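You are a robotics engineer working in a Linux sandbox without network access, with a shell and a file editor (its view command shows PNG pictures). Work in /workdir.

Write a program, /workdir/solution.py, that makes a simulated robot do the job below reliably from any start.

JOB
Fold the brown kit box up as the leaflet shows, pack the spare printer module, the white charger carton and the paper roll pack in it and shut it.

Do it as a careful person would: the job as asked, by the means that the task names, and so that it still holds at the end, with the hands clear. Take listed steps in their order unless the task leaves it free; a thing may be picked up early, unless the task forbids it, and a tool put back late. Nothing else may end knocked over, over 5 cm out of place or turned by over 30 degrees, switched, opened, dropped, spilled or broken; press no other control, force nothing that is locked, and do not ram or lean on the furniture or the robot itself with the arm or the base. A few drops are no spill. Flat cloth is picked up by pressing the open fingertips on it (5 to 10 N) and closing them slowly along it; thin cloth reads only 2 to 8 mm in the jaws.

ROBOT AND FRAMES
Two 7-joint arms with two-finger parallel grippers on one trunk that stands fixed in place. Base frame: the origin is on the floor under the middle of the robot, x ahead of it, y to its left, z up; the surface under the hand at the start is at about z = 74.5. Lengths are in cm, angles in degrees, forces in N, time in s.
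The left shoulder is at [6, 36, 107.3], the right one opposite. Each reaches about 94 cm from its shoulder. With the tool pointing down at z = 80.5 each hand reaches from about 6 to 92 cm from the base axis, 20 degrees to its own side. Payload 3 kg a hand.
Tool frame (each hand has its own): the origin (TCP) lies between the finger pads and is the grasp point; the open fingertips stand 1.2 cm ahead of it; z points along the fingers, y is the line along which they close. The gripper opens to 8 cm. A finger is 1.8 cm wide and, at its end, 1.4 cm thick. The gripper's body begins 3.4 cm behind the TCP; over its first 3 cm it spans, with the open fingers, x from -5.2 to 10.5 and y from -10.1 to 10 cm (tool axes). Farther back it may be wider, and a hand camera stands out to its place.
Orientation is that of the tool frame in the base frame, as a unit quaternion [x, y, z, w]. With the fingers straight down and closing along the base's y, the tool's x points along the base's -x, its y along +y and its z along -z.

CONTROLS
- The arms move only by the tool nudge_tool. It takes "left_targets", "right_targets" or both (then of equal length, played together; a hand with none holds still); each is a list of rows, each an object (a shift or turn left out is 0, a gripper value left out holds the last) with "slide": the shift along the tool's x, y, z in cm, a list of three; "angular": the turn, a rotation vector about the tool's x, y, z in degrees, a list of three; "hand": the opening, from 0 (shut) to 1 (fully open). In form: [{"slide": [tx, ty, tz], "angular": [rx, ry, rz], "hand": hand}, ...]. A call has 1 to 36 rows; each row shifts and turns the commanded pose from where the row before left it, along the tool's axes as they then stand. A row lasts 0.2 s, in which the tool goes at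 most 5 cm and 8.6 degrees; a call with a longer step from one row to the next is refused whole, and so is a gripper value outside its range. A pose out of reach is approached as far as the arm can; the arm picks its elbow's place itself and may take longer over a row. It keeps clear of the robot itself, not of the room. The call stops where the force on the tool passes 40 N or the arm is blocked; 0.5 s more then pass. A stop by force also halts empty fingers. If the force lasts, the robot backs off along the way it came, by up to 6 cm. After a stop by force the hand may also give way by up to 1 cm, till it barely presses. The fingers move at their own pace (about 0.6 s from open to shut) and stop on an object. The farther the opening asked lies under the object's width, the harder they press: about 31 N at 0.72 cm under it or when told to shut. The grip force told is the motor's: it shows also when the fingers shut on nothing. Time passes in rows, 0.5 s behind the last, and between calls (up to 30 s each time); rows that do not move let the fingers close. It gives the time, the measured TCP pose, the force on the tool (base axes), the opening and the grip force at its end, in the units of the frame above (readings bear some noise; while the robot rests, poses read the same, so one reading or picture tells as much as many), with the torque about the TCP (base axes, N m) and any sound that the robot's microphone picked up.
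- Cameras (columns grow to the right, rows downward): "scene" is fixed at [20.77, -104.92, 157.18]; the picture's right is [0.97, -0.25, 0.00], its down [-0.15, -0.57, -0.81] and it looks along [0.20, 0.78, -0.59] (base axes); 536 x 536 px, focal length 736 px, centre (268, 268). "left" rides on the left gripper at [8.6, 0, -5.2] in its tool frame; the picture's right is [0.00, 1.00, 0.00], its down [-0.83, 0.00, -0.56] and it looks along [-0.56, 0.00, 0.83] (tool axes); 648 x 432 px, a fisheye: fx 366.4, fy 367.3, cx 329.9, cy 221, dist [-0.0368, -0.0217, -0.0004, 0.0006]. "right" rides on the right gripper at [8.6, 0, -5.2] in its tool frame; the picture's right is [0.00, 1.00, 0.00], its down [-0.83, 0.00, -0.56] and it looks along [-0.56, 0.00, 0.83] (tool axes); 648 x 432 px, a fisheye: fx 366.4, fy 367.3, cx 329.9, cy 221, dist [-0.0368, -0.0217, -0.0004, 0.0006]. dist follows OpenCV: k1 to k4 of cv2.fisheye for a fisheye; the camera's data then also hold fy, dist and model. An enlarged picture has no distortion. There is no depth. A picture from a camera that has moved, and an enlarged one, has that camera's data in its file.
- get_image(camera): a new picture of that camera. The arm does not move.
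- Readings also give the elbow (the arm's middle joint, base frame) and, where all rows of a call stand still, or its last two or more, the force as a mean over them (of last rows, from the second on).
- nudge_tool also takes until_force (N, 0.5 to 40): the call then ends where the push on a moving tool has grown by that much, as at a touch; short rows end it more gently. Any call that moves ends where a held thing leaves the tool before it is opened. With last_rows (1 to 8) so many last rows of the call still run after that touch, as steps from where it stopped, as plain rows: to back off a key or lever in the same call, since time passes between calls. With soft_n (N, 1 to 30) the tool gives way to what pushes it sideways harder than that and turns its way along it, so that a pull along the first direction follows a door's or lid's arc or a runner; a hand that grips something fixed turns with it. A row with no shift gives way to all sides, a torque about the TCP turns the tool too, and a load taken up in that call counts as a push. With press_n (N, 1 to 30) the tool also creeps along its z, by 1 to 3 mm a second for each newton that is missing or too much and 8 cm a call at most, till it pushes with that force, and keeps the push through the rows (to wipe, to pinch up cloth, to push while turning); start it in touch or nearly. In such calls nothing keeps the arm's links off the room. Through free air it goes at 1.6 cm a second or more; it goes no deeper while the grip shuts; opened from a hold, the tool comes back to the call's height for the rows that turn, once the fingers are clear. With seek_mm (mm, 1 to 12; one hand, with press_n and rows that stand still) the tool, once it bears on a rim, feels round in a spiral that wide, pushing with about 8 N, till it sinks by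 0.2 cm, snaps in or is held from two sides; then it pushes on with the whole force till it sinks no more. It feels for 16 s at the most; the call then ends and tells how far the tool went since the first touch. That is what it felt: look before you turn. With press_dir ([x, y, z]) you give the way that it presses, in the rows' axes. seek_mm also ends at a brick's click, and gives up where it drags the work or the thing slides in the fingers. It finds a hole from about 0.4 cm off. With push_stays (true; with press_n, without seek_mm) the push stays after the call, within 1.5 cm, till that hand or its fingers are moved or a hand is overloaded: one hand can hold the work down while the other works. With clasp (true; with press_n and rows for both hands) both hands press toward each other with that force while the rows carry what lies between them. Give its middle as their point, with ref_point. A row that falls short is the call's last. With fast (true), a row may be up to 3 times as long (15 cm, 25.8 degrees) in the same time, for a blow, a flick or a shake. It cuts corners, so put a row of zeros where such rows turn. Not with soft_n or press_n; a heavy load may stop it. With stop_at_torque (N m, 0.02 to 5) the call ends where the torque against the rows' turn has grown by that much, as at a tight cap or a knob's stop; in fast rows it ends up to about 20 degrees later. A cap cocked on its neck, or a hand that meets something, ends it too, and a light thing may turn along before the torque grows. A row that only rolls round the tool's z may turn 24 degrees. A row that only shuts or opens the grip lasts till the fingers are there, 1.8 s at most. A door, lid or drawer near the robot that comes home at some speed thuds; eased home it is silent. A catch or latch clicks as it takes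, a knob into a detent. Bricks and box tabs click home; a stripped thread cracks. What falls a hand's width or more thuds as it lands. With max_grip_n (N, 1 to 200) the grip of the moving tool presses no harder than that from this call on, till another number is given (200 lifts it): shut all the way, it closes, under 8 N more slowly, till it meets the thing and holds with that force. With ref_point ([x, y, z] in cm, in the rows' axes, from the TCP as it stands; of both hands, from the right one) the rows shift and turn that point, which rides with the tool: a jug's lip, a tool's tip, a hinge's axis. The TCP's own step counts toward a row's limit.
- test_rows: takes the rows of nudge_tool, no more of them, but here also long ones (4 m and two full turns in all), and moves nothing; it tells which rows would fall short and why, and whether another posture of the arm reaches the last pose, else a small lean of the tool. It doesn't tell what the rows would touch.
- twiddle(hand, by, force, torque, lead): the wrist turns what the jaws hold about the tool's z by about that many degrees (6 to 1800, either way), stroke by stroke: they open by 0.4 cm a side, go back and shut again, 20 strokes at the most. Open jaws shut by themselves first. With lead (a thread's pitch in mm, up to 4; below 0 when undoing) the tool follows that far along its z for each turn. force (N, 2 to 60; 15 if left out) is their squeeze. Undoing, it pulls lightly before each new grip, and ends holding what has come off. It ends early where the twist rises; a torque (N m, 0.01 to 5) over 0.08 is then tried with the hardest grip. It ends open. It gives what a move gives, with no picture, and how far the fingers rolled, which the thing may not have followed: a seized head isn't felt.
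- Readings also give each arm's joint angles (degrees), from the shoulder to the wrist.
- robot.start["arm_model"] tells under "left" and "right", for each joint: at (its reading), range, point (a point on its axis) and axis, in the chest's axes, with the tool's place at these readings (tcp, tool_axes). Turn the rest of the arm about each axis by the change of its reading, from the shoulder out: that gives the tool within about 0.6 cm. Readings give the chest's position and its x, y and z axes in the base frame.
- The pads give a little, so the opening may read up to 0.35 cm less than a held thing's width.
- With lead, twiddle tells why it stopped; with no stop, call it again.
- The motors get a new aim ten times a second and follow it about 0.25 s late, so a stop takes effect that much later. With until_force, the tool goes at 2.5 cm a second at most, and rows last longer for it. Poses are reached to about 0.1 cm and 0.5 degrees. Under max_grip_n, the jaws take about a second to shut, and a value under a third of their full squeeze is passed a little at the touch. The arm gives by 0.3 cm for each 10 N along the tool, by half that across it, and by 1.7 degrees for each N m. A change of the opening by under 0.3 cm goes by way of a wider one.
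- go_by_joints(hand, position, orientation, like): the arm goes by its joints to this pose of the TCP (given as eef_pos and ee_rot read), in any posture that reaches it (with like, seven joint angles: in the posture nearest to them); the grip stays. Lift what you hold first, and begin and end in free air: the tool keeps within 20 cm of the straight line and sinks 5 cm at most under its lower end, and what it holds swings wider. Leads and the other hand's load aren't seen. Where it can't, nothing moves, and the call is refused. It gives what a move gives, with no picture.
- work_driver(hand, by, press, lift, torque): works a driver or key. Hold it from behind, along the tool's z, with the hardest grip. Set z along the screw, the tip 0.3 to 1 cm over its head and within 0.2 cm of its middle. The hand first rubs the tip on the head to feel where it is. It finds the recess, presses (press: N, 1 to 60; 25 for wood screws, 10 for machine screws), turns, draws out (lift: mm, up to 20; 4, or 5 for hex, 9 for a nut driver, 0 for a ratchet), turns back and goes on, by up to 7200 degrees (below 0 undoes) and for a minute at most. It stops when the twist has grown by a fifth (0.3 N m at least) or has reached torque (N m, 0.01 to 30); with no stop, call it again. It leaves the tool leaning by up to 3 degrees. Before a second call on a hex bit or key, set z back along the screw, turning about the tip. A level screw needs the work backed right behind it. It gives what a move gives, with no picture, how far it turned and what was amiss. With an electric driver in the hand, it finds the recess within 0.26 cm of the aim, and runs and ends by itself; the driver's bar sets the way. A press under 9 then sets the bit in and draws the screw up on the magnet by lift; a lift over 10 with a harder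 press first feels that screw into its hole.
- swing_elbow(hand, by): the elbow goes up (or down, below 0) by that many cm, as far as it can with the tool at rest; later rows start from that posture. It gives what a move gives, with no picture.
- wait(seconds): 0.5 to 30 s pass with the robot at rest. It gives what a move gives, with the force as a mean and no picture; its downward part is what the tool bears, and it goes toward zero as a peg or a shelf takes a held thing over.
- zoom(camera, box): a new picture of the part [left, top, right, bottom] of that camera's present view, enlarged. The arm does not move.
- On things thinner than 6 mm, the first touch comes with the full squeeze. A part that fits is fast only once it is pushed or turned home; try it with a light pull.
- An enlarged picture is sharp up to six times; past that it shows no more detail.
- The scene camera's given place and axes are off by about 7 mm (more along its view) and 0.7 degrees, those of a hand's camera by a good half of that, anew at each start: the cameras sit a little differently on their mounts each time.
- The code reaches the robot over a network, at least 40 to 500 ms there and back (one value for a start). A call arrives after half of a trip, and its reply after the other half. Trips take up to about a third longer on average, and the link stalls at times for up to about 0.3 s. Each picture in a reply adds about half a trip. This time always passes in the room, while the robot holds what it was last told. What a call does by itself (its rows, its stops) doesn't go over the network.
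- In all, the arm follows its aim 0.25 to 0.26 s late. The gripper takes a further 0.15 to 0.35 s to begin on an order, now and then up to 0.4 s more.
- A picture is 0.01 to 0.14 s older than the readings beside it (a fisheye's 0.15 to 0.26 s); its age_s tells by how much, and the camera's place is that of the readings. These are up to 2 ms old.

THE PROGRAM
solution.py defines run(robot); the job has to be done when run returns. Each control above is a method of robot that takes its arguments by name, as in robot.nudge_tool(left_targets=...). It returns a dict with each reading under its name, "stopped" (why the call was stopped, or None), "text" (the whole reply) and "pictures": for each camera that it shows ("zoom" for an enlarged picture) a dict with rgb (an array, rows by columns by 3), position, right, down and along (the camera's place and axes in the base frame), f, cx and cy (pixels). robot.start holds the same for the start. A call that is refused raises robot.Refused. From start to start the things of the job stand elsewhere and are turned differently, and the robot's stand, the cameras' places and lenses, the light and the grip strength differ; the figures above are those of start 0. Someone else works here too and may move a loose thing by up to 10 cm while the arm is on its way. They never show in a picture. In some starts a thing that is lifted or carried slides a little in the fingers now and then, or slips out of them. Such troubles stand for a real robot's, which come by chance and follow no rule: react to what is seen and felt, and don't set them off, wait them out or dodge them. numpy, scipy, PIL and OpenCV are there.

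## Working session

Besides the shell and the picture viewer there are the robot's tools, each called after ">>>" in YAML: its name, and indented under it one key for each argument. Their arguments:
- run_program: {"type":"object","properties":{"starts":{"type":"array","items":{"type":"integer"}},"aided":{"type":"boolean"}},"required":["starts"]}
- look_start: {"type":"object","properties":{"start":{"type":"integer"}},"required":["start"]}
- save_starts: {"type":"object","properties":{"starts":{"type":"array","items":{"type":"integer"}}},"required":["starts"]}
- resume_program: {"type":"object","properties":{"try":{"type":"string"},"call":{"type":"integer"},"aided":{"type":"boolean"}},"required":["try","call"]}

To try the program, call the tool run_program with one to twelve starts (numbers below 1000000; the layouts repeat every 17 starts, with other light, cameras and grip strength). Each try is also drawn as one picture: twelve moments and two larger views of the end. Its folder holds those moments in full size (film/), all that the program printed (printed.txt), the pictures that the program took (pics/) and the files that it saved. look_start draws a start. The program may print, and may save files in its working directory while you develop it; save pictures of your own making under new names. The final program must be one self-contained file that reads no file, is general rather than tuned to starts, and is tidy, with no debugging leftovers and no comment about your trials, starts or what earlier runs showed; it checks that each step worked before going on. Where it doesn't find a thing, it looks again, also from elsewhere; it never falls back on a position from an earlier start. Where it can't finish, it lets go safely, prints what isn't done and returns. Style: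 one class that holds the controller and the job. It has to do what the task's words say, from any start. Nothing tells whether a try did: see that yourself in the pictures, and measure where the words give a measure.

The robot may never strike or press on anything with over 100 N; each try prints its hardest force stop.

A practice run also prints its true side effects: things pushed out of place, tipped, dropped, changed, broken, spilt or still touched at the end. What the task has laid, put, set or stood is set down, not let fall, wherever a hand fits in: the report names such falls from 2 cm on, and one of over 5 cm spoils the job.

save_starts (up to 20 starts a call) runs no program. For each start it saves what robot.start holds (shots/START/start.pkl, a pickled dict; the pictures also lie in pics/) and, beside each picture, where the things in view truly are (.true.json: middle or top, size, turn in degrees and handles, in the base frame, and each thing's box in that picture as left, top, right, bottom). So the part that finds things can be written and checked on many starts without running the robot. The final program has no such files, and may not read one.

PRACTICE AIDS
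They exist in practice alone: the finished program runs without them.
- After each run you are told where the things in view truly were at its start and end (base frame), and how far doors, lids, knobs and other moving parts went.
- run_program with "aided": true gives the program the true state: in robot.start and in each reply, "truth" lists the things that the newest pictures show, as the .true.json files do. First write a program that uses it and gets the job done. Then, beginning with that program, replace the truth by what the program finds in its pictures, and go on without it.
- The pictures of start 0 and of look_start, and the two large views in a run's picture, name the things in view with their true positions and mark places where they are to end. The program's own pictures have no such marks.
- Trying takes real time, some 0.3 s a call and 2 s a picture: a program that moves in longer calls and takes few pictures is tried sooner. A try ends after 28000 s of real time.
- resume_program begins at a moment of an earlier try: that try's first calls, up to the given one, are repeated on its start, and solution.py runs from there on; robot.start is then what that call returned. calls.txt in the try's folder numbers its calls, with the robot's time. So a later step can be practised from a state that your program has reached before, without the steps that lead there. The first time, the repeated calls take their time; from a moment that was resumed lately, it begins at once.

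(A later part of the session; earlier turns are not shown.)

```bash
cd /workdir && sed -n 1,360p src/d_job.py
```

```text
    # ------------------------------------------------------------------ looking

    @staticmethod
    def viewpoint(target, distance, heading=180., lean=30.):
        """The tool pose, with open fingers, whose camera looks at a point of the table from this distance."""
        axes = pointing_down(level(heading), level(heading), -lean)
        eye = np.array([*target[:2], TABLE]) - distance * axes @ CAMERA_AXES[:, 2]
        return eye - axes @ CAMERA, axes, WIDEST

    def look(self, hand, target, distance, heading=180., lean=30., half=40., clear=False):
        """Takes a shot of the table around the target; with clear, the other hand makes way."""
        goals = {other: self.standby(other) for other in HANDS if clear}
        self.travel(exact=False, **{**goals, hand: self.viewpoint(target, distance, heading, lean)})
        self.untwist()
        return self.shoot(hand, target, half)

    def is_free(self, hand):
        return not self.holding and not self.pinning[hand]

    def look_at_box(self, *unsure, middle=(0, -7), heading=180., lean=30.):
        """Measures the box's place and the angles of the unsure creases, from farther away if need be."""
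        target = placed((*middle, 0), self.place)
        for distance, swing in ((38, 0), (46, 35), (50, -35)):
            shot = self.look('right', target, distance, heading + swing, lean, clear=self.is_free('left'))
            if self.locate(shot, *unsure):
                return shot
        raise RuntimeError('the box is not to be seen')

    def survey(self):
        """Finds the blank, the leaflet and the table's edge, and how both cameras sit on their mounts."""
        self.travel(exact=False, left=self.viewpoint((52, 20), 52, lean=15), right=self.viewpoint((52, -26), 52, lean=15))
        shots = [self.shoot('right', (52, -22), 45), self.shoot('left', (52, 5))]
        for heading in (270, 350):
            place = self.search_box(shots[0], np.arange(-90, 90, 3))
            shots.append(self.look('right', placed((0, -7, 0), place), 38, heading, 25))
        self.travel(exact=False, right=self.standby('right'), left=self.viewpoint((52, 2), 52, lean=15))
        shots.append(self.shoot('left', (52, -5)))
        shots.append(self.look('left', placed((0, 6, 0), place), 32, 100, 20))
        place, _, mounts, share = self.fit_box(shots, place, self.folds, HANDS)
        if share < .8:
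            return False
        self.place, self.mounts = place, mounts
        self.leaflet = self.find_leaflet(shots)
        edge = self.find_table_edge(shots)
        self.stations = {name: self.station(place, reach, edge) for name, (place, reach) in STATIONS.items()}
        return True

    def past_leaflet(self, points):
        """How far points stand past the leaflet's leaning face; negative ones are clear of it."""
        if self.leaflet is None:
            return np.full(len(points), -np.inf)
        along = unit(self.leaflet[1] - self.leaflet[0])
        offsets = points[:, :2] - self.leaflet.mean(0)
        beside = np.abs(offsets @ along) - np.linalg.norm(self.leaflet[1] - self.leaflet[0]) / 2 - 1
        return np.minimum(offsets @ [along[1], -along[0]] - LEAFLET_SLOPE * (points[:, 2] - TABLE), -beside)

    def station(self, place, reach, edge):
        """Shifts a work station so that the box bears on the table and the work clears the leaflet."""
        place = np.array([max(place[0], edge + 9), *place[1:]], float)
        while self.past_leaflet(placed(reach, place)).max() > -.3 and place[0] > edge + 7:
            place[0] -= .25
        return place

    def look_for_things(self, names):
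        """Finds these things on the table, from other places too if need be; gives the first shot."""
        missing, first = set(names), None
        for target, heading in (((52, 14), 180), ((58, 0), 180), ((50, 26), 180), ((50, 8), 100), ((45, -12), 150)):
            shot = self.look('left', target, 48, heading, 15, clear=True)
            first = first or shot
            for name in sorted(missing):
                place = self.find_thing(shot, name)
                if place is not None:
                    self.things[name] = place
                    missing.remove(name)
            if not missing:
                return first
        raise RuntimeError(f'not to be seen: {", ".join(sorted(missing))}')

    def look_at_thing(self, name):
        """Measures a thing's place from close by."""
        for _ in range(3):
            target = self.things[name]
            away = target[:2] - SHOULDER['left']
            far = np.linalg.norm(away) > 66
            heading = 180 + np.degrees(np.arctan2(away[1], away[0])) * far
            shot = self.look('left', target, 28, heading, 3 if far else 22, half=24, clear=True)
            place = self.find_thing(shot, name, near=target)
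            if place is None:
                self.look_for_things([name])
                continue
            self.things[name] = place
            if np.linalg.norm(place[:2] - target[:2]) < 4:
                return
        raise RuntimeError(f'the {name} is not to be seen from close by')

    # ------------------------------------------------------------------ carrying things

    def grasps(self, name, wide=False):
        """The ways to grip a thing where it lies, the best first; the cost grows with what is in the way."""
        thing, place, options = THINGS[name], self.things[name], []
        for quarter in range(0, 4, 1 if wide else 2):
            heading = (place[2] + 90 * quarter + 60) % 360 - 60
            camera, width = level(heading), thing.size[1 - quarter % 2]
            homeward = np.array([*SHOULDER['left'] - place[:2], 0])
            lean = np.clip(3.5 * (np.linalg.norm(homeward) - 76), 0, 16)
            axes = pointing_down(camera, camera * np.sign(camera @ homeward), lean)
            tip = np.array([*place[:2], TABLE + thing.size[2] - thing.depth]) - thing.off * camera * (not wide)
            opening = min(WIDEST, width + 1.6)
            fingers = tip + np.array([(x, side * (opening / 2 + y), 0) for x in (-1, 1) for side in (-1, 1)
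                                      for y in (0, 1.9)]) @ axes.T
            cost = (max(0, self.past_leaflet(tip + (HAND_OUTLINE - TIP) @ axes.T).max() + 1)
                    + lean / 8 * (1 - abs(camera @ unit(homeward))) + 3 * (heading < -15))
            for other in self.things.keys() - {name}:
                local = (fingers - placed((0, 0, 0), self.things[other])) @ turn(UP, self.things[other][2])
                gap = (np.abs(local[:, :2]) - np.divide(THINGS[other].size[:2], 2)).max(1).min()
                cost += max(0, .3 - gap)
            options.append(SimpleNamespace(
                cost=cost, liking=cost + .3 * (quarter % 2) + abs(heading - 180) / 900, heading=heading, lean=lean,
                pose=(tip - axes @ TIP, axes), width=width, opening=opening, across=quarter % 2))
        return sorted(options, key=lambda option: option.liking)

    def shift_of(self, name, place, floor):
        """How far a thing at the left fingers, its bottom at this height, is from a place."""
        height = THINGS[name].size[2]
        shot = self.shoot('left', place, 16, floor + height)
        seen = self.fit_thing(shot, name, shadow(placed(height / 2 * DOWN, place), shot.eye), -height)
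        if seen is None:
            return np.full(3, np.inf)
        return np.array([*(seen - place)[:2], (seen[2] - place[2] + 90) % 180 - 90])

    def pick(self, name, grasp, lift):
        """Grips a thing and lifts it."""
        position, axes = grasp.pose
        hover = THINGS[name].depth + 1
        self.fly('left', (position + hover * UP, axes, grasp.opening))
        if np.any(np.abs(self.shift_of(name, self.things[name], 0.)) > (.7, .7, 9)):
            raise RuntimeError(f'the {name} is no longer where it was seen')
        if self.go('left', grasp.pose, step=.5, until_force=5) and self.pose('left')[0][2] > position[2] + .4:
            raise RuntimeError(f'a finger met something beside the {name}')
        if abs(self.grip('left', 0, max_grip_n=20) - grasp.width) > .5:
            self.grip('left', grasp.opening)
            raise RuntimeError(f'the {name} was not between the fingers')
        self.shift('left', lift * UP, step=2)

    def set_down(self, name, grasp, pose):
        """Carries the gripped thing level to over a pose, lowers it till it stands and lets go."""
        (position, axes), (goal, goal_axes) = self.aim['left'], pose
        if self.leaflet is not None and position[0] > self.leaflet[1, 0] - 3:
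            self.go('left', (np.array([self.leaflet[1, 0] - 3, *position[1:]]), axes), step=3)
        self.travel(0., left=(np.array([*goal[:2], position[2]]), goal_axes))
        if abs(self.reply['left_opening'] - grasp.width) > 1:
            raise RuntimeError(f'the {name} slipped out')
        self.go('left', (np.array([*goal[:2], position[2] - .3]), goal_axes), step=.5)
        self.go('left', (goal + .5 * DOWN, goal_axes), step=.3, until_force=3)
        self.grip('left', grasp.width + .6, max_grip_n=200)
        self.shift('left', 7 * UP, step=1.5)

    def work_area(self):
        """The outline of the part of the table that the box and the fingers will sweep."""
        corners = [placed([(x, y, 0) for x in (-wide, wide) for y in (-33, front)], place) for place, wide, front in (
            (self.place, 13, 17), (self.stations['near side'], 17, 19.5), (self.stations['walls'], 17, 23),
            (self.stations['lid'], 14, 12))]
        return cv2.convexHull(np.concatenate(corners)[:, :2].astype(np.float32))

    def clear_the_way(self):
        """Moves aside each thing that lies in the work area or could not be packed from where it lies."""
        area = self.work_area()

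        def clearance(point):
            return -cv2.pointPolygonTest(area, (float(point[0]), float(point[1])), True)

        for _ in range(7):
            shot = self.look_for_things(THINGS)
            awkward = [name for name, place in self.things.items()
                       if clearance(place) < 4.4 or self.grasps(name)[0].cost > .2 or self.grasps(name)[0].lean]
            if not awkward:
                return True
            name = min(awkward, key=lambda name: self.grasps(name, wide=True)[0].liking
                       - (clearance(self.things[name]) < 4.4))
            self.look_at_thing(name)
            own = self.fill(shot, [placed(prism([(x, y) for x in (-5, 5) for y in (-4.2, 4.2)], 3.5), self.things[name])])
            room = cv2.erode(((shot.classes == MAT) | (own > 0)).astype(np.uint8),
                             np.ones((int(9 / CELL), int(9.5 / CELL))), borderValue=0)
            spots = [spot for spot in shot.corner + 8 * CELL * np.argwhere(room[::8, ::8])[:, ::-1]
                     if clearance(spot) > 5.2 and 30 < np.linalg.norm(spot - SHOULDER['left']) < 70
                     and self.past_leaflet(np.array([[*spot, TABLE]]))[0] < -12
                     and all(np.linalg.norm(spot - place[:2]) > 9 for other, place in self.things.items() if other != name)]
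            if not spots:
                raise RuntimeError(f'there is no room to put the {name} aside')
            spot = min(spots, key=lambda spot: np.linalg.norm(spot - self.things[name][:2]))
            grasp = self.grasps(name, wide=True)[0]
            heading = min((90, 270) if grasp.across else (0, 180), key=lambda angle: abs(angle - grasp.heading))
            spin, (position, axes) = turn(UP, heading - grasp.heading), grasp.pose
            self.pick(name, grasp, 4.)
            offset = position - [*self.things[name][:2], 0]
            self.set_down(name, grasp, (np.array([*spot, 0]) + spin @ offset, spin @ axes))
        return False

    # ------------------------------------------------------------------ folding the tray

    def is_at(self, station):
        return np.all(np.abs(self.place - self.stations[station]) < (1.3, 1.3, 3))

    def slide(self, station):
        """Brings the box to a station and lets go of it."""
        goal = self.stations[station].copy()
        for _ in range(5):
            if self.is_at(station) or 8 < self.folds['near side'] < 65:
                return
            if self.folds['near side'] < 65:
                self.drag(goal)
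                goal += np.clip(self.stations[station] - self.place, (-1, -1, -2), (1, 1, 2))
            else:
                self.carry(station)
                self.release()
                self.shift('left', 7 * UP)
        raise RuntimeError('the box does not slide to its station')

    def drag(self, goal):
        """Slides the flat blank, caged between the shut fingers in two of its inner corners."""
        nook = np.array([9.2, -28.65, 0])
        tight = self.past_leaflet(placed(nook + (HAND_OUTLINE - CAMERA_CORNER) @ pointing_down(-X).T, self.place)).max()
        corners = {'left': (pointing_down(-X), BACK_CORNER, np.array([-9.35, 14.95, 0]), Y - X),
                   'right': (pointing_down(-X, -X, 12 * (tight > -1.5)), CAMERA_CORNER, nook, X - Y)}
        sag = dict.fromkeys(HANDS, 0.)

        def cage(play, height):
            return {hand: (*self.put(axes, edge, corner + play * away + (height + sag[hand]) * UP), 0)
                    for hand, (axes, edge, corner, away) in corners.items()}

        def lead(play, height, way=np.zeros(3), rows=1):
            poses = []
            for _ in range(rows):
                self.place = self.place + way / rows
                poses.append(cage(play, height))
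            met = self.move(**{hand: [pose[hand] for pose in poses] for hand in HANDS},
                            step=.3 if rows == 1 else 2, until_force=12)
            for hand in HANDS:
                sag[hand] += .5 * (self.aim[hand][0][2] - self.pose(hand)[0][2] - sag[hand])
            return met

        self.travel(**cage(.8, 1.2))
        if not any(lead(play, height) for play, height in ((.8, .5), (.8, .2), (.2, .15))):
            way = goal - self.place
            count = int(np.linalg.norm(way * (1, 1, .5)) / 4) + 1
            any(lead(.2, .15, way / count, 10) for _ in range(count))
        self.move(**{hand: [(self.aim[hand][0] + UP, self.aim[hand][1])] for hand in HANDS}, step=.3, until_force=40)
        self.look_at_box()

    def peel(self, hand, hinge, outward, length, top, lean, force):
        """Lifts a panel that lies flat on the table by its edge.

        The fingers push against the edge, walk it up by rocking from one to the other, get under it and rise.
        """
        gap, half = 2., 2.4
        flat = pointing_down(outward)
        along = flat[:, 1]
        first, second = BACK_CORNER + half * Y, BACK_CORNER - half * Y
        twist, rock = np.degrees(.13 / half), np.degrees(.3 / half)

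        def axes(roll, yaw, leaning=0.):
            return (turn(np.cross(UP, outward), leaning) @ turn(np.cross(outward, along), yaw * twist)
                    @ turn(np.cross(along, UP), roll * rock) @ flat)

        def height():
            return min(self.where(hand, (x, y, 1.24), True)[2] for x in (-.9, .9) for y in (-half, half))

        start = np.array([*(hinge + (length + .5) * outward + half * along)[:2], .7])
        self.fly(hand, (*self.put(axes(0, 1), first, start), gap))
        self.shift(hand, (.32 - height()) * UP, step=.2, rest=1)
        for _ in range(5):
            self.shift(hand, (.11 - height()) * UP, step=.12, rest=1)
            if self.shift(hand, -1.4 * outward, step=.15, until_force=2.5) and height() < .19:
                break
            self.shift(hand, (start - self.where(hand, first)) @ outward * outward, step=.3)
        else:
            raise RuntimeError('the edge of the card was not felt')
        self.stay(hand, 2, **self.pressing(hand, -outward, force))
        edge, pivot, way = self.where(hand, first) @ outward, self.where(hand, second), []
        for roll, yaw, give in ((.35, 1, .05), (.7, 1, .15), (1, 1, .25), (1, .4, .4), (1, 0, .6), (1, -.4, .4), (1, -1, .25)):
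            tool = axes(roll, yaw)
            behind = max(0, outward @ tool @ (second - first))
            way.append(self.put(tool, second, pivot + outward * (edge - pivot @ outward - give / length + behind)))
        self.go(hand, *way, **self.pressing(hand, -outward, force))
        contact, lowest, way = second - .5 * UP, np.degrees(.6 / length), []
        origin = self.where(hand, contact)
        for part in np.linspace(0, 1, 10)[1:]:
            inward, rise = np.subtract(cos_sin(lowest + part * (top - lowest)), cos_sin(lowest)) * length
            way.append(self.put(axes(max(0, 1 - 1.5 * part), -min(1, 3 - 3 * part), lean * part), contact,
                                origin + (inward - .1 * rise) * outward + rise * UP))
        self.go(hand, *way, rest=1, **self.pressing(hand, -outward, force))

    def fold_side(self, side):
        """Creases a side well past upright, so that it springs back to upright."""
        sign, name = SIDES[side], f'{side} side'
        worker, holder = HANDS if side == 'near' else HANDS[::-1]
        self.slide(name)
        outward, hinge = sign * X, np.array([9.66 * sign, -5.5 * sign, CARD / 2])

        def under(angle, radius, lean):
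            cos, sin = cos_sin(angle)
            return self.put(pointing_down(outward, outward, lean), BACK_CORNER,
                            hinge + radius * (cos * outward + sin * UP) + CARD / 2 * (sin * outward - cos * UP))

        holding = pointing_down(-outward, -outward, 15 if side == 'near' else 0)
        self.travel(**{worker: self.put(pointing_down(outward), TIP, (17 * sign, -11 * sign, 11)),
                       holder: self.put(holding, TIP, (-6 * sign, 5.5 * sign, 11))})
        self.pin(holder, (-5 * sign, 4.4 * sign), holding, 4.8, 22)
        if self.folds[name] < 35:
            self.peel(worker, hinge, outward, 5.05 * cos_sin(self.folds[name])[0], 36, 20, 6)
        else:
            self.fly(worker, (*under(15, 6, 20), 2.))
        self.go(worker, *map(under, np.linspace(40, 161, 16), np.linspace(4.3, 4.2, 16), np.linspace(20, 28, 16)),
                step=1.5, rest=41)
        self.go(worker, *map(under, np.linspace(135, 75, 5), np.linspace(4.2, 4.6, 5), np.linspace(28, 15, 5)), step=1.5)
        self.shift(worker, (2 * sign, -5.5 * sign, 8))
        self.unpin(holder)
        self.folds.update({name: 90., f'{side} back ear': -25., f'{side} front ear': -25.})
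        self.look_at_box(name)
        return self.folds[name] > 83

    def swing_ear(self, hand, pose_at, clearance):
        """Sweeps an ear well past square with the shut fingers and lets it spring back."""
        self.fly(hand, (*pose_at(0, clearance), 0), 10.)
        self.go(hand, *map(pose_at, np.linspace(0, 156, 12)), step=1.2, rest=15)
        self.go(hand, *map(pose_at, (130, 110, 90, 75, 60)), step=1.5)

    def fold_front_ear(self, side):
        """Folds an ear in, then nudges its side, which has leant out meanwhile, back to upright."""
        sign, name = SIDES[side], f'{side} front ear'

        def pose_at(angle, clearance=0.):
            mirror = np.array([sign, 1, 1])
            facing = level(max(angle, 45)) * mirror
            return self.put(pointing_down(facing, facing, np.interp(angle, (30, 90, 130), (10, 6, 0))), TIP,
                            ((9.66, 7.55, 1.3) + 4 * level(angle + 90) + (1.04 + clearance) * level(angle)) * mirror)

        self.slide(name if side == 'far' else 'walls')
        self.travel(left=self.put(pointing_down(-X), TIP, (-8, 18, 13)))
        self.pin('right', (4, -20), pointing_down(-Y), WIDEST, 16)
        self.swing_ear('left', pose_at, 4.2)
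        self.shift('left', 5.5 * UP)
        self.go('left', *(self.put(pointing_down(sign * X), BACK_CORNER, (x * sign, 5, z))
                          for x, z in ((12.5, 7), (12.5, 3.8), (11, 3.8))))
        self.shift('left', -2 * sign * X, step=.3, until_force=2.5)
        self.shift('left', 1.5 * sign * X, step=.5)
        self.unpin('right')
        self.folds[name] = 88.
        self.look_at_box(name)
        return self.folds[name] > 45

    def fork(self, toward, camera, finger, where, lean, gap):
        """The pose with the inner tip of the finger behind (-1) or ahead (1) at a place, and the opening."""
        side = finger * np.sign(pointing_down(camera)[:, 1] @ toward)
        return *self.put(pointing_down(camera, toward, lean), TIP + side * gap / 2 * Y, where), gap

    def fold_front_wall(self):
        """Raises the front wall, rolls its inner wall over the ears and presses the tabs into their slots."""
        def behind_inner_wall(wall, bend, distance, lean):
            return self.put(pointing_down(Y, Y, lean), BACK_CORNER, (0, 7.88, CARD / 2) + 5.12 * upright(wall)
```

```bash
cd /workdir && sed -n 360,700p src/d_job.py; cat src/dev.py; cat rep.sh l2.sh
```

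```text
            return self.put(pointing_down(Y, Y, lean), BACK_CORNER, (0, 7.88, CARD / 2) + 5.12 * upright(wall)
                            + .7 * upright(wall + bend / 2) + distance * upright(wall + bend)
                            + CARD / 2 * upright(wall + bend - 90))

        def astride(y, z, lean, gap=4.3):
            return self.fork(Y, -X, -1, (-3.3, y, z), lean, gap)

        self.slide('walls')
        self.pin('right', (4, -10), pointing_down(-X, Y, .5), WIDEST, 20)
        if self.folds['front wall'] < 20:
            self.peel('left', np.array([0, 7.88, CARD / 2]), Y, 10.77, 30, 20, 5)
            self.go('left', *(behind_inner_wall(wall, bend, 3.5, lean) for wall, bend, lean in (
                (28, 20, 20), (38, 25, 20), (50, 32, 18), (65, 40, 15), (80, 48, 15), (88, 58, 15), (88, 75, 15),
                (88, 92, 15))), step=1., rest=3)
            if np.linalg.norm(self.force('left')) < 2:
                raise RuntimeError('the front wall slipped off the fingers')
            self.go('left', *(behind_inner_wall(wall, bend, 3.5, 15) for wall, bend in ((80, 65), (60, 50), (38, 30))),
                    step=1.5)
            self.shift('left', (0, 2, 5))
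        clicks = self.clicks
        self.fly('left', astride(15.5, 7.2, 20), 13.)
        self.go('left', *(astride(*stage) for stage in (
            (11, 8, 20), (8, 8.4, 20), (6.5, 7.7, 20), (5.2, 6.6, 20), (4.3, 5.4, 20), (4.1, 4.2, 12), (4, 2.8, 5),
            (3.9, 1.1, 0))), step=.7, rest=1)
        for gap in (3.2, 2.2, 1.4):
            self.go('left', astride(8.2 - gap, 1.1, 0, gap), step=.3, rest=3)
        self.go('left', astride(7.55, 1.1, 0, 0), rest=4, max_grip_n=200)
        if self.reply['left_opening'] > .6:
            for _ in range(3):
                if self.clicks < clicks + 2:
                    self.go('left', astride(6.1, 1.3, -2, 3.), rest=3, max_grip_n=200)
                    self.go('left', astride(7.6, 1.3, -2, 0), rest=6)
                    self.stay('left', 14, **self.pressing('left', DOWN, 27))
                    self.stay('left', 10, max_grip_n=15, **self.pressing('left', DOWN, 25))
        self.grip('left', 3.2, max_grip_n=200)
        self.unpin('right')
        self.folds['front wall'] = 90.
        self.look_at_box('front wall')
        return self.clicks > clicks and self.folds['front wall'] > 80

    def fold_back_ear(self, side):
        sign, name = SIDES[side], f'{side} back ear'

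        def pose_at(angle, clearance=0.):
            mirror = np.array([sign, -1, 1])
            facing = np.clip(angle, 80, 120) if side == 'near' else 85
            cos, sin = cos_sin(angle - facing)
            return self.put(pointing_down(level(facing) * mirror * sign), TIP, mirror * (
                (9.66, 7.55, 2.6) + 3.6 * level(angle + 90) + (.14 + .9 * cos + 2.1 * abs(sin) + clearance) * level(angle)))

        if side == 'near':
            self.slide('walls')
            self.pin('right', (6, -27), pointing_down(-X, X, 15), 5.6, 14)
            self.swing_ear('left', pose_at, 3.3)
            self.unpin('right')
        else:
            self.carry(name)
            self.bear_down()
            self.swing_ear('right', pose_at, 3.3)
        self.folds[name] = 87.
        self.look_at_box(name, middle=(0, -13))
        return self.folds[name] > 60

    # ------------------------------------------------------------------ holding the tray

    def relax(self):
        """Takes the load off the left hand as it pinches a wall."""
        for _ in range(2):
            if np.linalg.norm(self.force('left')) > 3:
                position, axes = self.aim['left']
                self.go('left', (position + self.force('left') * (.015, .015, .028), axes), rest=2)
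        self.aim['left'] = self.pose('left')

    def release(self):
        self.relax()
        self.grip('left', 3.2)
        self.holding = False

    def carry(self, station):
        """Pinches the front wall, or before that is up the near side, and slides the box to a station."""
        if not self.holding:
            camera, spot = (-X, (-5, 7.55, 2)) if self.folds['front wall'] > 80 else (Y, (-9.6, 0, 2))
            self.travel(right=self.standby('right'))
            self.fly('left', (*self.put(pointing_down(camera), TIP, spot), 3.6), 9.)
            self.holding = True
            if not (.6 < self.grip('left', 0, max_grip_n=200) < 1.3 or camera is Y):
                raise RuntimeError('the front wall was not between the fingers')
        self.relax()
        if not self.is_at(station):
            point, axes = self.where('left'), self.axes.T @ self.aim['left'][1]
            self.place = self.stations[station].copy()
            self.go('left', self.put(axes, np.zeros(3), point + .1 * UP), step=1.5, swing=3, rest=2)
            self.look_at_box(middle=(0, -13))
            self.relax()

    def bear_down(self, force=22):
        self.stay('left', 8, push_stays=True, **self.pressing('left', DOWN, force))

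    def tip_tray(self, angle):
        """Tips the pinched tray about its front edge, so that the lid leaves the table; gives the level pose."""
        self.relax()
        point, axes = self.where('left') + .1 * UP, self.axes.T @ self.aim['left'][1]
        tilt, edge = turn(-X, angle), 8 * Y
        self.go('left', self.put(tilt @ axes, np.zeros(3), edge + tilt @ (point - edge)), swing=2, rest=2)
        return self.put(axes, np.zeros(3), point)

    # ------------------------------------------------------------------ the lid

    def behind_lid(self, wall, lid, distance, lean=45., up_finger=0.):
        """The right hand's pose behind the lid, at a distance from its crease, for angles of wall and lid."""
        axes, normal = pointing_down(-Y, -Y, lean), upright(270 - wall - lid)
        point, proud = (BACK_CORNER - up_finger * UP, 0.) if up_finger else (TIP, .9 * abs(axes[:, 0] @ normal))
        return self.put(axes, point, (3, -7.88, CARD / 2) + 5.17 * upright(180 - wall)
                        + distance * upright(180 - wall - lid) + (CARD / 2 + proud) * normal)

    def push_lid(self, *stages, **orders):
        self.go('right', *(self.behind_lid(*stage) for stage in stages), **orders)

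    def approach_lid(self, stage, height=14.):
        position, axes = self.behind_lid(*stage)
        self.fly('right', (position - 4.5 * self.axes @ Y, axes, 6.), height)
        self.go('right', (position, axes), step=1, rest=1)

    def raise_back_wall(self, distance, *further):
        """Slides down behind the half-raised lid to near its crease and pushes the back wall upright.

        The fingers wipe to and fro on the way, or their friction would buckle the lid's crease.
        """
        stages = [(57, 35, distance), (58, 35, 10), (63, 35, 2.8), (77, 31, 3.2), (89, 30, 3.6), *further]
        rows = rows_along(self.aim['right'], [self.behind_lid(*stage) for stage in stages], .7, 8.)
        self.go('right', *((position + (1.5 if leg % 2 else -3.5) * self.axes @ X, axes)
                           for leg, (_, position, axes) in enumerate(rows)), rows[-1][1:], step=1.7, rest=4)

    def fold_back_wall(self):
        """Raises the back wall against the ears, then lays the lid out again for its wings and flap."""
        self.carry('far wing')
        level_pose = self.tip_tray(9)
        self.approach_lid((9, 5, 19.1, 35, 2.6))
        self.go('left', level_pose, swing=2, rest=2)
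        self.bear_down()
        self.push_lid(*((wall, .65 * wall, 19.1, 35, 2.6) for wall in (15, 24, 33)),
                      *((wall, .65 * wall, 16.1, 40) for wall in (42, 49, 56)), step=1.5, rest=1)
        self.raise_back_wall(15.5)
        raised = np.linalg.norm(self.force('right')) > 1.2
        self.push_lid((72, 30, 4), (66, 30, 9), (55, 28, 13, 40), (32, 16, 17, 40), step=2)
        self.shift('right', -5 * Y)
        arc = [self.put(pointing_down(-X), TIP, (0, -7.88, CARD) + 19 * upright(180 - angle))
               for angle in (76, 60, 45, 30, 15, 1.5)]
        self.fly('right', (*arc[0], 0), 27.)
        self.go('right', *arc[1:], step=1.5, rest=8)
        self.shift('right', 9 * UP, step=2)
        self.folds.update({'back wall': 2., 'lid': 6.})
        self.look_at_box(middle=(0, -13))
        return raised

    def pinch_over(self, crease, outward, camera, height):
        """Bends a panel of the lid by shutting the leaning jaws on its edge and rolling them over."""
        def jaws(lean, z=height, out=0.):
            return self.put(turn(-X, 10) @ pointing_down(camera, outward, lean), TIP + 2.2 * UP,
                            crease + z * UP + out * outward + .25 * Y)

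        level_pose = self.tip_tray(7)
        self.fly('right', (*jaws(30, 8, 1.3), WIDEST))
        self.go('right', jaws(30, out=1.3), jaws(30), step=1, rest=1)
        self.grip('right', 0)
        self.go('right', *map(jaws, (15, 0, -15, -30)), swing=5, rest=1)
        self.go('right', jaws(0), jaws(15), (*jaws(15), 5.), swing=6, rest=3)
        self.go('left', level_pose, swing=2, rest=2)

    def fold_wing(self, side):
        """Creases a wing of the lid nearly flat, so that it springs back to square."""
        outward, name = SIDES[side] * X, f'{side} wing'
        crease = 9.2 * outward - 22 * Y

        def ahead(out, z, lean):
            return self.fork(outward, -Y, 1, crease + out * outward + z * UP, lean, 5.)

        self.carry('far wing' if side == 'far' else 'lid')
        if self.folds[name] < 45:
            self.pinch_over(crease, outward, -Y, 2.)
        else:
            self.fly('right', ahead(3.8, 3, 0), 10.)
        self.bear_down(26)
        self.go('right', ahead(2.2, 3.8, 0), ahead(0, 3.8, -8), ahead(-2.2, 3.3, -10), step=.8, rest=1)
        self.go('right', ahead(-3.6, 2.2, -7), ahead(-4.4, 1.2, -4), step=.6, rest=15)
        self.go('right', ahead(-3.5, 3, -4), ahead(-1, 5, -4), ahead(.5, 7, 0), ahead(.5, 12, 0), step=1.5)
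        self.folds[name] = 92.
        self.look_at_box(name, middle=(0, -16))
        return self.folds[name] > 85

    def fold_flap(self):
        """Creases the flap only part of the way: its spring against the front wall keeps the lid shut."""
        self.carry('lid')
        self.pinch_over(-27.85 * Y, -Y, -X, 3.)
        self.shift('right', 9 * UP, step=1.5)
        self.folds['flap'] = 62.
        self.look_at_box('flap', middle=(0, -16))
        return self.folds['flap'] > 35

    # ------------------------------------------------------------------ packing and shutting

    def is_packed(self, name, shot):
        """Tells whether a thing lies in its place in the tray, and notes where it is."""
        wanted = placed((*THINGS[name].place, 0), self.place)
        place = self.find_thing(shot, name, near=wanted, floor=CARD)
        if place is None:
            return False
        self.things[name] = place
        askew = (place[2] - self.place[2] + 90) % 180 - 90
        return np.linalg.norm(place[:2] - wanted[:2]) < .9 and abs(askew) < 10

    def pack(self, name):
        thing = THINGS[name]
        if self.holding:
            self.release()
            self.look_at_box()
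        self.look_at_thing(name)
        grasp = self.grasps(name)[0]
        self.pick(name, grasp, 6.4)
        tip = (thing.place[0] + thing.off, thing.place[1], CARD + thing.size[2] - thing.depth)
        self.set_down(name, grasp, self.put(pointing_down(-X), TIP, tip))
        self.things[name] = np.array([*placed((*thing.place, 0), self.place)[:2], self.place[2]])
        shot = self.look('left', self.place, 32)
        return self.locate(shot) and self.is_packed(name, shot)

    def block_tray(self):
        """Holds the tray by the top of its front wall, with the left hand leant out of the lid's way."""
        if np.any(np.abs(self.place - self.stations['lid']) > (2.5, 2.5, 6)):
            self.slide('lid')
        self.travel(right=self.standby('right'))
        self.fly('left', (*self.put(pointing_down(Y, Y, 42), CAMERA_CORNER, (-4, 7.65, 6.5)), 1.6))
        self.touch_down('left', 18)

    def lift_lid(self):
        """Swings the lid upright by the crease of its flap, then walks the two fingers over that crease."""
        def rocked(distance, ahead, lower):
            position, axes = self.behind_lid(56, 38, distance, 40, .2)
            spin = self.axes @ turn(UP, 14 * ahead) @ turn(Y, 14 * lower) @ self.axes.T
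            return position + (axes - spin @ axes) @ BACK_CORNER, spin @ axes

        wall = self.folds['back wall']
        lid = max(self.folds['lid'], 9 - wall)
        self.approach_lid((wall, lid, 14.8, 35, .2), 26.)
        self.push_lid(*((*angles, 14.8, 35, .2) for angles in ((15, 22), (30, 27), (43, 32), (56, 38))
                        if sum(angles) > wall + lid), step=1.5)
        self.go('right', rocked(14.8, -1, 0), rocked(13.8, -1, 1), rocked(13.8, 1, 1), rocked(12.8, 1, 0), swing=5)

    def shut(self):
        """Swings the lid over, tucks the flap in behind the front wall and presses the lid home."""
        def on_flap(lid, flap, distance):
            return self.fork(Y, -X, 1, (-2, -7.88, 5.31) + 14.8 * upright(lid) + distance * upright(lid - flap)
                             + CARD / 2 * upright(lid - flap + 90), 27, 4.)

        self.look_at_box(middle=(0, -13))
        self.block_tray()
        self.lift_lid()
        self.folds.update({'back wall': 20., 'lid': 30.})
        self.raise_back_wall(12.5, (89, 43, 5))
        self.unpin('left')
        self.shift('left', (0, 7, 3.5))
        self.push_lid((88, 53, 5), (88, 63, 5), step=.4, rest=1)
        position, axes, gap = on_flap(45, 62, 3)
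        self.go('left', (position + self.axes @ (-2, 8, -1), axes, gap), (position + self.axes @ (-4, 7, 9), axes), rest=2)
        self.folds.update({'back wall': 89., 'lid': 60.})
        if not self.locate(self.shoot('left', self.place), 'lid') or self.folds['lid'] < 30:
            raise RuntimeError('the lid is not seen leaning over the tray')
        self.push_lid((88, 63, 5), step=.4, rest=1)
        position, axes, gap = on_flap(45, 62, 3)
        self.go('left', (position + self.axes @ (0, 2, 0), axes), rest=1)
        self.aim['left'] = self.pose('left')
        self.go('left', *(on_flap(lid, 62, 3) for lid in (38, 31, 23)), step=1, rest=1)
        self.shift('right', (0, -.7, 1.2), step=.6)
        self.go('right', *(self.put(pointing_down(-Y, -Y, 30), BACK_CORNER, (3, y, z))
                           for y, z in ((-9.5, 7.5), (-9.5, 4.2), (-8.02, 4.2))), step=1, rest=1)
        self.go('left', *(on_flap(*stage) for stage in (
            (23, 80, 2.8), (22, 95, 2.6), (21, 106, 2.5), (17, 106, 2.5), (13, 105, 2.5))), step=.3, rest=2)
        rear = self.where('left', TIP - gap / 2 * Y)
        self.go('left', self.fork(Y, -X, -1, rear, 10, gap), self.fork(Y, -X, -1, rear - .8 * UP, -4, gap), swing=4, rest=1)
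        self.shift('left', (5.1 - self.where('left', TIP)[2]) * UP, step=.3, until_force=10)
        self.shift('left', 4 * UP, step=.5)
        self.shift('right', -3 * Y, step=.5)
        self.folds.update({'back wall': 88., 'lid': 94., 'flap': 86.})
        self.look_at_box('lid', middle=(0, 3), heading=265., lean=5.)
        return self.folds['back wall'] + self.folds['lid'] > 176

    # ------------------------------------------------------------------ the job

    def steps(self):
        """The job in its order: what is to be done, the method, its arguments and the creases that it bends."""
        return [
            ('find the blank', self.survey, (), ()),
            ('clear the work area', self.clear_the_way, (), ()),
            *((f'fold the {side} side', self.fold_side, (side,), (f'{side} side',)) for side in SIDES),
            *((f'fold the {side} front ear', self.fold_front_ear, (side,), (f'{side} front ear',))
              for side in ('far', 'near')),
            ('fold and lock the front wall', self.fold_front_wall, (), ('front wall',)),
            *((f'fold the {side} back ear', self.fold_back_ear, (side,), (f'{side} back ear',)) for side in SIDES),
            ('fold the back wall', self.fold_back_wall, (), ('back wall', 'lid')),
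            ('fold the far wing', self.fold_wing, ('far',), ('far wing',)),
            ('fold the flap', self.fold_flap, (), ('flap',)),
            ('fold the near wing', self.fold_wing, ('near',), ('near wing',)),
            *((f'pack the {name}', self.pack, (name,), ()) for name in THINGS),
            ('shut the lid', self.shut, (), ('back wall', 'lid')),
        ]

    def attempt(self, what, step, arguments, creases):
        """Does a step till its check is met; after a mishap it lets go and looks at the box anew."""
        for _ in range(4):
            try:
                if step(*arguments):
                    return True
                print(f'{what}: did not take')
            except (RuntimeError, self.robot.Refused) as trouble:
                print(f'{what}: {trouble}')
                self.recover(creases)
        return False

    def recover(self, creases):
        for _ in range(2):
            try:
                self.let_go()
                if self.stations:
                    self.look_at_box(*creases)
                return
            except (RuntimeError, self.robot.Refused) as trouble:
                print(f'while letting go: {trouble}')

    def work(self):
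        steps = self.steps()
        while steps and self.attempt(*steps[0]):
            steps.pop(0)
        try:
            self.let_go()
        except (RuntimeError, self.robot.Refused) as trouble:
            print(f'while letting go: {trouble}')
        print(f'Not done: {"; ".join(step[0] for step in steps)}.' if steps else 'The box is folded, packed and shut.')


def run(robot):
    KitBoxPacker(robot).work()


import json, pickle, base64, time
np.set_printoptions(suppress=True, precision=2, linewidth=200)
class Spy:
    def __init__(s, robot): s.r=robot; s.start=robot.start; s.Refused=robot.Refused; s.n=OFFSET; s.truth={}; s.see(robot.start); s.log=open('log.txt','w'); s.owner=None
    def see(s, r):
        for t in r.get('truth',[]): s.truth[t['name']]=t
    def angles(s): return ' '.join(f"{''.join(w[0] for w in k[14:].split())}={t['now']:.0f}" for k,t in sorted(s.truth.items()) if 'now' in t and abs(t['now'])>.5)
    def __getattr__(s, name):
        def call(**kw):
            import sys
            r=getattr(s.r,name)(**kw); s.n+=1; old=dict(s.truth); s.see(r); o=s.owner; extra=''
            for t in r.get('truth',[]):
                if 'now' in t or t['name'] not in old or 'centre' not in t or 'inside' in t['name']: continue
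                d=np.subtract(t['centre'],old[t['name']]['centre'])
                if 'left_eef_pos' in r and any(k in t['name'] for k in THINGS) and np.linalg.norm(np.subtract(r['left_eef_pos'],t['centre']))<4 and r['left_gripper_force']>5:
                    extra+=f" HELD{np.round(Rotation.from_quat(r['left_ee_rot']).inv().apply(np.subtract(t['centre'],r['left_eef_pos'])),1)}t{t['tilt']}"
                elif np.linalg.norm(d)>(.5 if 'box' not in t['name'] else 2.5): extra+=f" MOVED {t['name'][-8:]}{np.round(d,1)}t{t.get('tilt')}"
            f=sys._getframe(); names=[]
            while f and len(names)<3:
                if f.f_code.co_name not in ('call','move','go','shift','stay','fly','travel'): names.append(f'{f.f_code.co_name}:{f.f_lineno}')
                f=f.f_back
            line=f"#{s.n} {r.get('time',0):.0f} {'<'.join(names[:2])} "
            if name=='nudge_tool':
                for h in HANDS:
                    if h+'_targets' in kw: line+=f"{h[0]}{o.axes.T@(r[h+'_eef_pos']-placed((0,0,0),o.place))} F{np.round(o.axes.T@r.get(h+'_mean force',r[h+'_force']),1)} o{r[h+'_opening']} "
                b=s.truth.get('brown kit box')
                if b: line+=f"box{np.round(o.axes.T@(b['centre']-placed((0,0,0),o.place)),1)} {(b['yaw']-o.place[2])%360-180:.0f} "
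                line+=s.angles()+(' STOP '+r['stopped'][:150] if r['stopped'] else '')
                for h in HANDS:
                    if h+'_targets' in kw and o.leaflet is not None:
                        p,R=o.aim[h]; worst=-9
                        for row in kw[h+'_targets']:
                            p=p+R@row.get('slide',[0,0,0]); R=R@Rotation.from_rotvec(row.get('angular',[0,0,0]),degrees=True).as_matrix()
                            pts=p+HAND_OUTLINE@R.T; pts=pts[pts[:,2]<TABLE+28]
                            if len(pts): worst=max(worst,o.past_leaflet(pts).max())
                        if worst>0: line+=f' !!LEAFLET {h} {worst:.1f}'
                line+=''.join(' !!'+l.replace('out of reach, approached as far as the arm can','OOR')[:200] for l in r['text'].split('\n') if 'out of reach' in l or 'heard' in l)
            if 'left_elbow' in r:
                with open('joints.txt','a') as f: f.write(f"#{s.n} {names[0]} "+' '.join(f"{h[0]} {np.round(r[h+'_eef_pos']).astype(int)} q{np.round(r[h+'_joint angles']).astype(int)} e{np.round(r[h+'_elbow']).astype(int)}" for h in HANDS)+'\n')
            s.log.write(line+extra+'\n'); s.log.flush()
            return r
        return call
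class Dev(KitBoxPacker):
    KEYS=('mounts','place','folds','things','leaflet','stations','holding','pinning','clicks','aim')
    def attempt(self, what, step, arguments, creases):
        pickle.dump(({k:getattr(self,k) for k in self.KEYS},what),open(f'state_{self.robot.n}.pkl','wb'))
        self.robot.log.write(f'== {what} at {self.robot.n}\n')
        if STOP and what.startswith(STOP): return False
        ok=super().attempt(what, step, arguments, creases)
        b=self.robot.truth.get('brown kit box')
        e=np.array([*(self.place[:2]-b['centre'][:2]),(self.place[2]-b['yaw'])%360-180]) if b else self.place
        line=f"#{self.robot.n} {what[5:]} {'' if ok else 'FAILED'} {e} "+' '.join(f'{self.folds[c]:.0f}' for c in creases)
        self.robot.log.write('   '+line+' | '+self.robot.angles()+'\n')
        if what.startswith('find'): self.robot.log.write(f'   {self.mounts} {self.leaflet} {self.stations}\n')
        if VERBOSE or not ok: print(line)
        return ok
    def locate(self, shot, *unsure):
        ok=super().locate(shot,*unsure)
        self.robot.log.write(f"   locate {ok} {self.place} share {self.fit_box([shot],self.place,self.folds)[3]:.2f} "+' '.join(f"{''.join(w[0] for w in k.split())}={v:.0f}" for k,v in self.folds.items() if v)+'\n')
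        return ok
    def find_thing(self, shot, name, **kw):
        p=super().find_thing(shot,name,**kw); t=[t for k,t in self.robot.truth.items() if name in k]
        self.robot.log.write(f"   find {name} {p} true {[(x['centre'],x['yaw'],x['tilt']) for x in t]}\n")
        return p
    def shift_of(self, name, place, floor):
        d=super().shift_of(name,place,floor); t=[t for k,t in self.robot.truth.items() if name in k]
        self.robot.log.write(f"   shift {name} {d} true {[np.round(x['centre'][:2]-place[:2],2) for x in t]}\n")
        return d
    def steps(self):
        steps=super().steps()
        while FIRST and steps[0][0]!=FIRST: steps.pop(0)
        return steps
def run(robot):
    global FIRST
    spy=Spy(robot); job=spy.owner=Dev(spy); FIRST=None
    if STATE:
        state,FIRST=pickle.loads(base64.b64decode(STATE)); job.__dict__.update(state)
    job.work()
#!/bin/bash
# ./rep.sh RUN : notable lines of each start of a run
for d in runs/$1_start*; do echo "--- $d"; grep -h 'passed its limit\|blocked\|!!LEAF\|OOR\|MOVED\|locate False\|FAILED' $d/log.txt | sed -e 's/ [lr]\[[^]]*\] F\[[^]]*\] o[0-9.]*//g; s/ [a-z]*=-\?[0-9]*//g; s/:[0-9]*<\([a-z_]*\):[0-9]*/<\1/; s/STOP stopped in row \([0-9]*\) (\([lr]\)[a-z]* hand): the force on the tool passed its limit at \([0-9]*\) N[^!M]*/FS\2\3 /; s/STOP stopped[^!M]*/touch /; s/  */ /g; s/box\[[^]]*\] -\?[0-9]*//' | cut -c1-${W:-130}; done
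#!/bin/bash
W=${W:-300} ./lg.sh "$@" | sed -e 's/fw=90 //; s/[lr]fe=\(89\|90\) //g; s/[lr]s=\(89\|90\) //g; s/wt=8.//; s/iw=9. //; s/:[0-9]*<[a-z_]*:[0-9]*//; s/box\[-\?0\.[012]\? -\?0\.[012]\? 0.[12]\] -\?[01] //'
```

```bash
cd /workdir && cat t_see.py && ls runs | tail -20 && ls runs/068_start6 && ls runs/068_start6/pics | head -80 && grep -h shift runs/06[78]_start*/log.txt | cut -c1-150
```

```text
import glob,json,re,time,sys
src=open('src/a_head.py').read()+'class K:\n'+open('src/c_see.py').read()
exec(src)
np.set_printoptions(suppress=True,precision=2,linewidth=200)
def load(f):
    p=json.load(open(f[:-4]+'.json')); p={k:(np.array(v) if isinstance(v,list) else v) for k,v in p.items()}; p['rgb']=cv2.imread(f)[...,::-1]; return p
def new():
    k=K(); k.mounts={h:np.zeros(6) for h in HANDS}; k.folds={n:0. for n in PANELS if n!='floor'}; k.place=np.array([45,-15,0.])
    k.rim_spots={n:k.spots_along(np.array(p[3],float)) for n,p in PANELS.items()}; return k
PAL=np.array([(0,0,0),(60,110,40),(90,140,190),(255,255,255),(0,255,0),(255,80,0),(0,255,255),(0,0,255),(90,90,90)],np.uint8)
def truth(n):
    T={}
    for f in glob.glob(f'shots/{n%17}/pics/*.true.json'):
        for t in json.load(open(f))['things']: T[t['name']]=t
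    return T
NAMES={MODULE:'spare printer module',CARTON:'white charger carton',ROLLS:'paper roll pack'}
def err(p,t,per=180): return None if p is None else np.array([*(p[:2]-t['centre'][:2]),(p[2]-t['yaw']+per/2)%per-per/2])
if __name__=='__main__':
  ims=[]
  for n in (2,3,10,11,12):
    k=new(); T=truth(n); fs=[f for f in sorted(glob.glob(f'runs/056_start{n}/pics/*_[lr]*.png')) if '/000' not in f]
    t0=time.time(); r=k.redraw(load(fs[0]),'right',8,(52,-22),45); l=k.redraw(load(fs[1]),'left',8,(52,5),40); t1=time.time()
    ok=k.locate(r,anywhere=True); t2=time.time()
    print(n,ok,err(k.place,T['brown kit box']),'share %.2f'%k.fit_box([r],k.place,k.folds)[3],'t %.1f %.1f'%(t1-t0,t2-t1),'leaf',k.find_leaflet([r,l]).ravel(),k.find_table_edge([r,l]))
    t0=time.time()
    for m,nm in NAMES.items():
        e=[]
        for f in fs[2:]:
            p=load(f); c=shadow(p['position']+p['along'],p['position'])
            if np.linalg.norm(c-T[nm]['centre'][:2])<2: e=err(k.find_thing(k.redraw(p,'left',8,c,22),m,c),T[nm])
        print('   ',m,err(k.find_thing(l,m),T[nm]),e)
    print('   t',time.time()-t0)
    if n in (2,11): ims+=[cv2.resize(PAL[s.classes],(480,480),interpolation=cv2.INTER_NEAREST) for s in (r,l)]
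  cv2.imwrite('pics/v.png',cv2.hconcat(ims))
056_start2
056_start3
057_start12
058_start12
059_start12
060_start12
061_start12
062_start12
063_start12
064_start12
065_start12
066_start12
067_start0
067_start1
067_start2
067_start3
068_start4
068_start5
068_start6
068_start7
calls.txt
film
film.png
joints.txt
log.txt
pics
printed.txt
solution.py
state_0.pkl
state_11.pkl
000_left.json
000_left.png
000_right.json
000_right.png
000_scene.json
000_scene.png
002_right.json
002_right.png
003_left.json
003_left.png
006_right.json
006_right.png
008_right.json
008_right.png
011_left.json
011_left.png
013_left.json
013_left.png
016_left.json
016_left.png
018_left.json
018_left.png
021_left.json
021_left.png
024_left.json
024_left.png
037_left.json
037_left.png
040_left.json
040_left.png
043_left.json
043_left.png
046_left.json
046_left.png
052_right.json
052_right.png
055_left.json
055_left.png
057_left.json
057_left.png
060_left.json
060_left.png
063_left.json
063_left.png
077_left.json
077_left.png
079_left.json
079_left.png
082_left.json
082_left.png
085_left.json
085_left.png
090_right.json
090_right.png
092_left.json
092_left.png
095_left.json
095_left.png
097_left.json
097_left.png
101_left.json
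101_left.png
106_right.json
106_right.png
108_left.json
108_left.png
110_left.json
110_left.png
113_left.json
113_left.png
116_left.json
116_left.png
121_right.json
121_right.png
#268 0 shoot:348<shift_of:732 
   shift printer module [-0.04 -0.23 -6.74] true [array([ 0.14, -0.01])]
#283 0 shoot:348<shift_of:732 
   shift charger carton [ 0.07 -0.04 -2.28] true [array([ 0.09, -0.04])]
#298 0 shoot:348<shift_of:732 
   shift paper roll pack [-0.06  0.15 -0.85] true [array([0.11, 0.23])]
#18 0 shoot:348<shift_of:732 
   shift printer module [-0.14  0.1  -0.98] true [array([-0.12, -0.08])]
#269 0 shoot:348<shift_of:732 
   shift printer module [-0.07  0.23 -0.02] true [array([ 0.1 , -0.14])]
#284 0 shoot:348<shift_of:732 
   shift charger carton [-0.03  0.2   0.81] true [array([ 0.03, -0.02])]
#299 0 shoot:348<shift_of:732 
   shift paper roll pack [ 0.18 -0.1   0.6 ] true [array([-0.05,  0.08])]
#20 0 shoot:348<shift_of:732 
   shift paper roll pack [0.15 0.1  1.75] true [array([-0.12,  0.18])]
#37 0 shoot:348<shift_of:732 
   shift charger carton [inf inf inf] true [array([ 8.78, -0.45])]
#50 0 shoot:348<shift_of:732 
   shift charger carton [ 0.13 -0.14  0.76] true [array([-0.04,  0.02])]
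#67 0 shoot:348<shift_of:732 
   shift printer module [  4.05  -1.99 -22.08] true [array([-0.12,  0.19])]
#80 0 shoot:348<shift_of:732 
   shift printer module [  3.63  -1.91 -30.44] true [array([-0.11,  0.19])]
#93 0 shoot:348<shift_of:732 
   shift printer module [  3.52  -1.8  -24.13] true [array([-0.17,  0.18])]
#18 0 shoot:348<shift_of:732 
   shift paper roll pack [0.26 0.03 0.09] true [array([-0.16,  0.14])]
#33 0 shoot:348<shift_of:732 
   shift charger carton [-0.08 -0.14 -2.41] true [array([-0.06,  0.15])]
#282 0 shoot:348<shift_of:732 
   shift printer module [-0.12  0.11 -0.62] true [array([0.04, 0.23])]
#297 0 shoot:348<shift_of:732 
   shift charger carton [ 0.23  0.04 -1.71] true [array([-0.05,  0.21])]
#312 0 shoot:348<shift_of:732 
   shift paper roll pack [ 0.15  0.   -0.66] true [array([-0.22,  0.2 ])]
```

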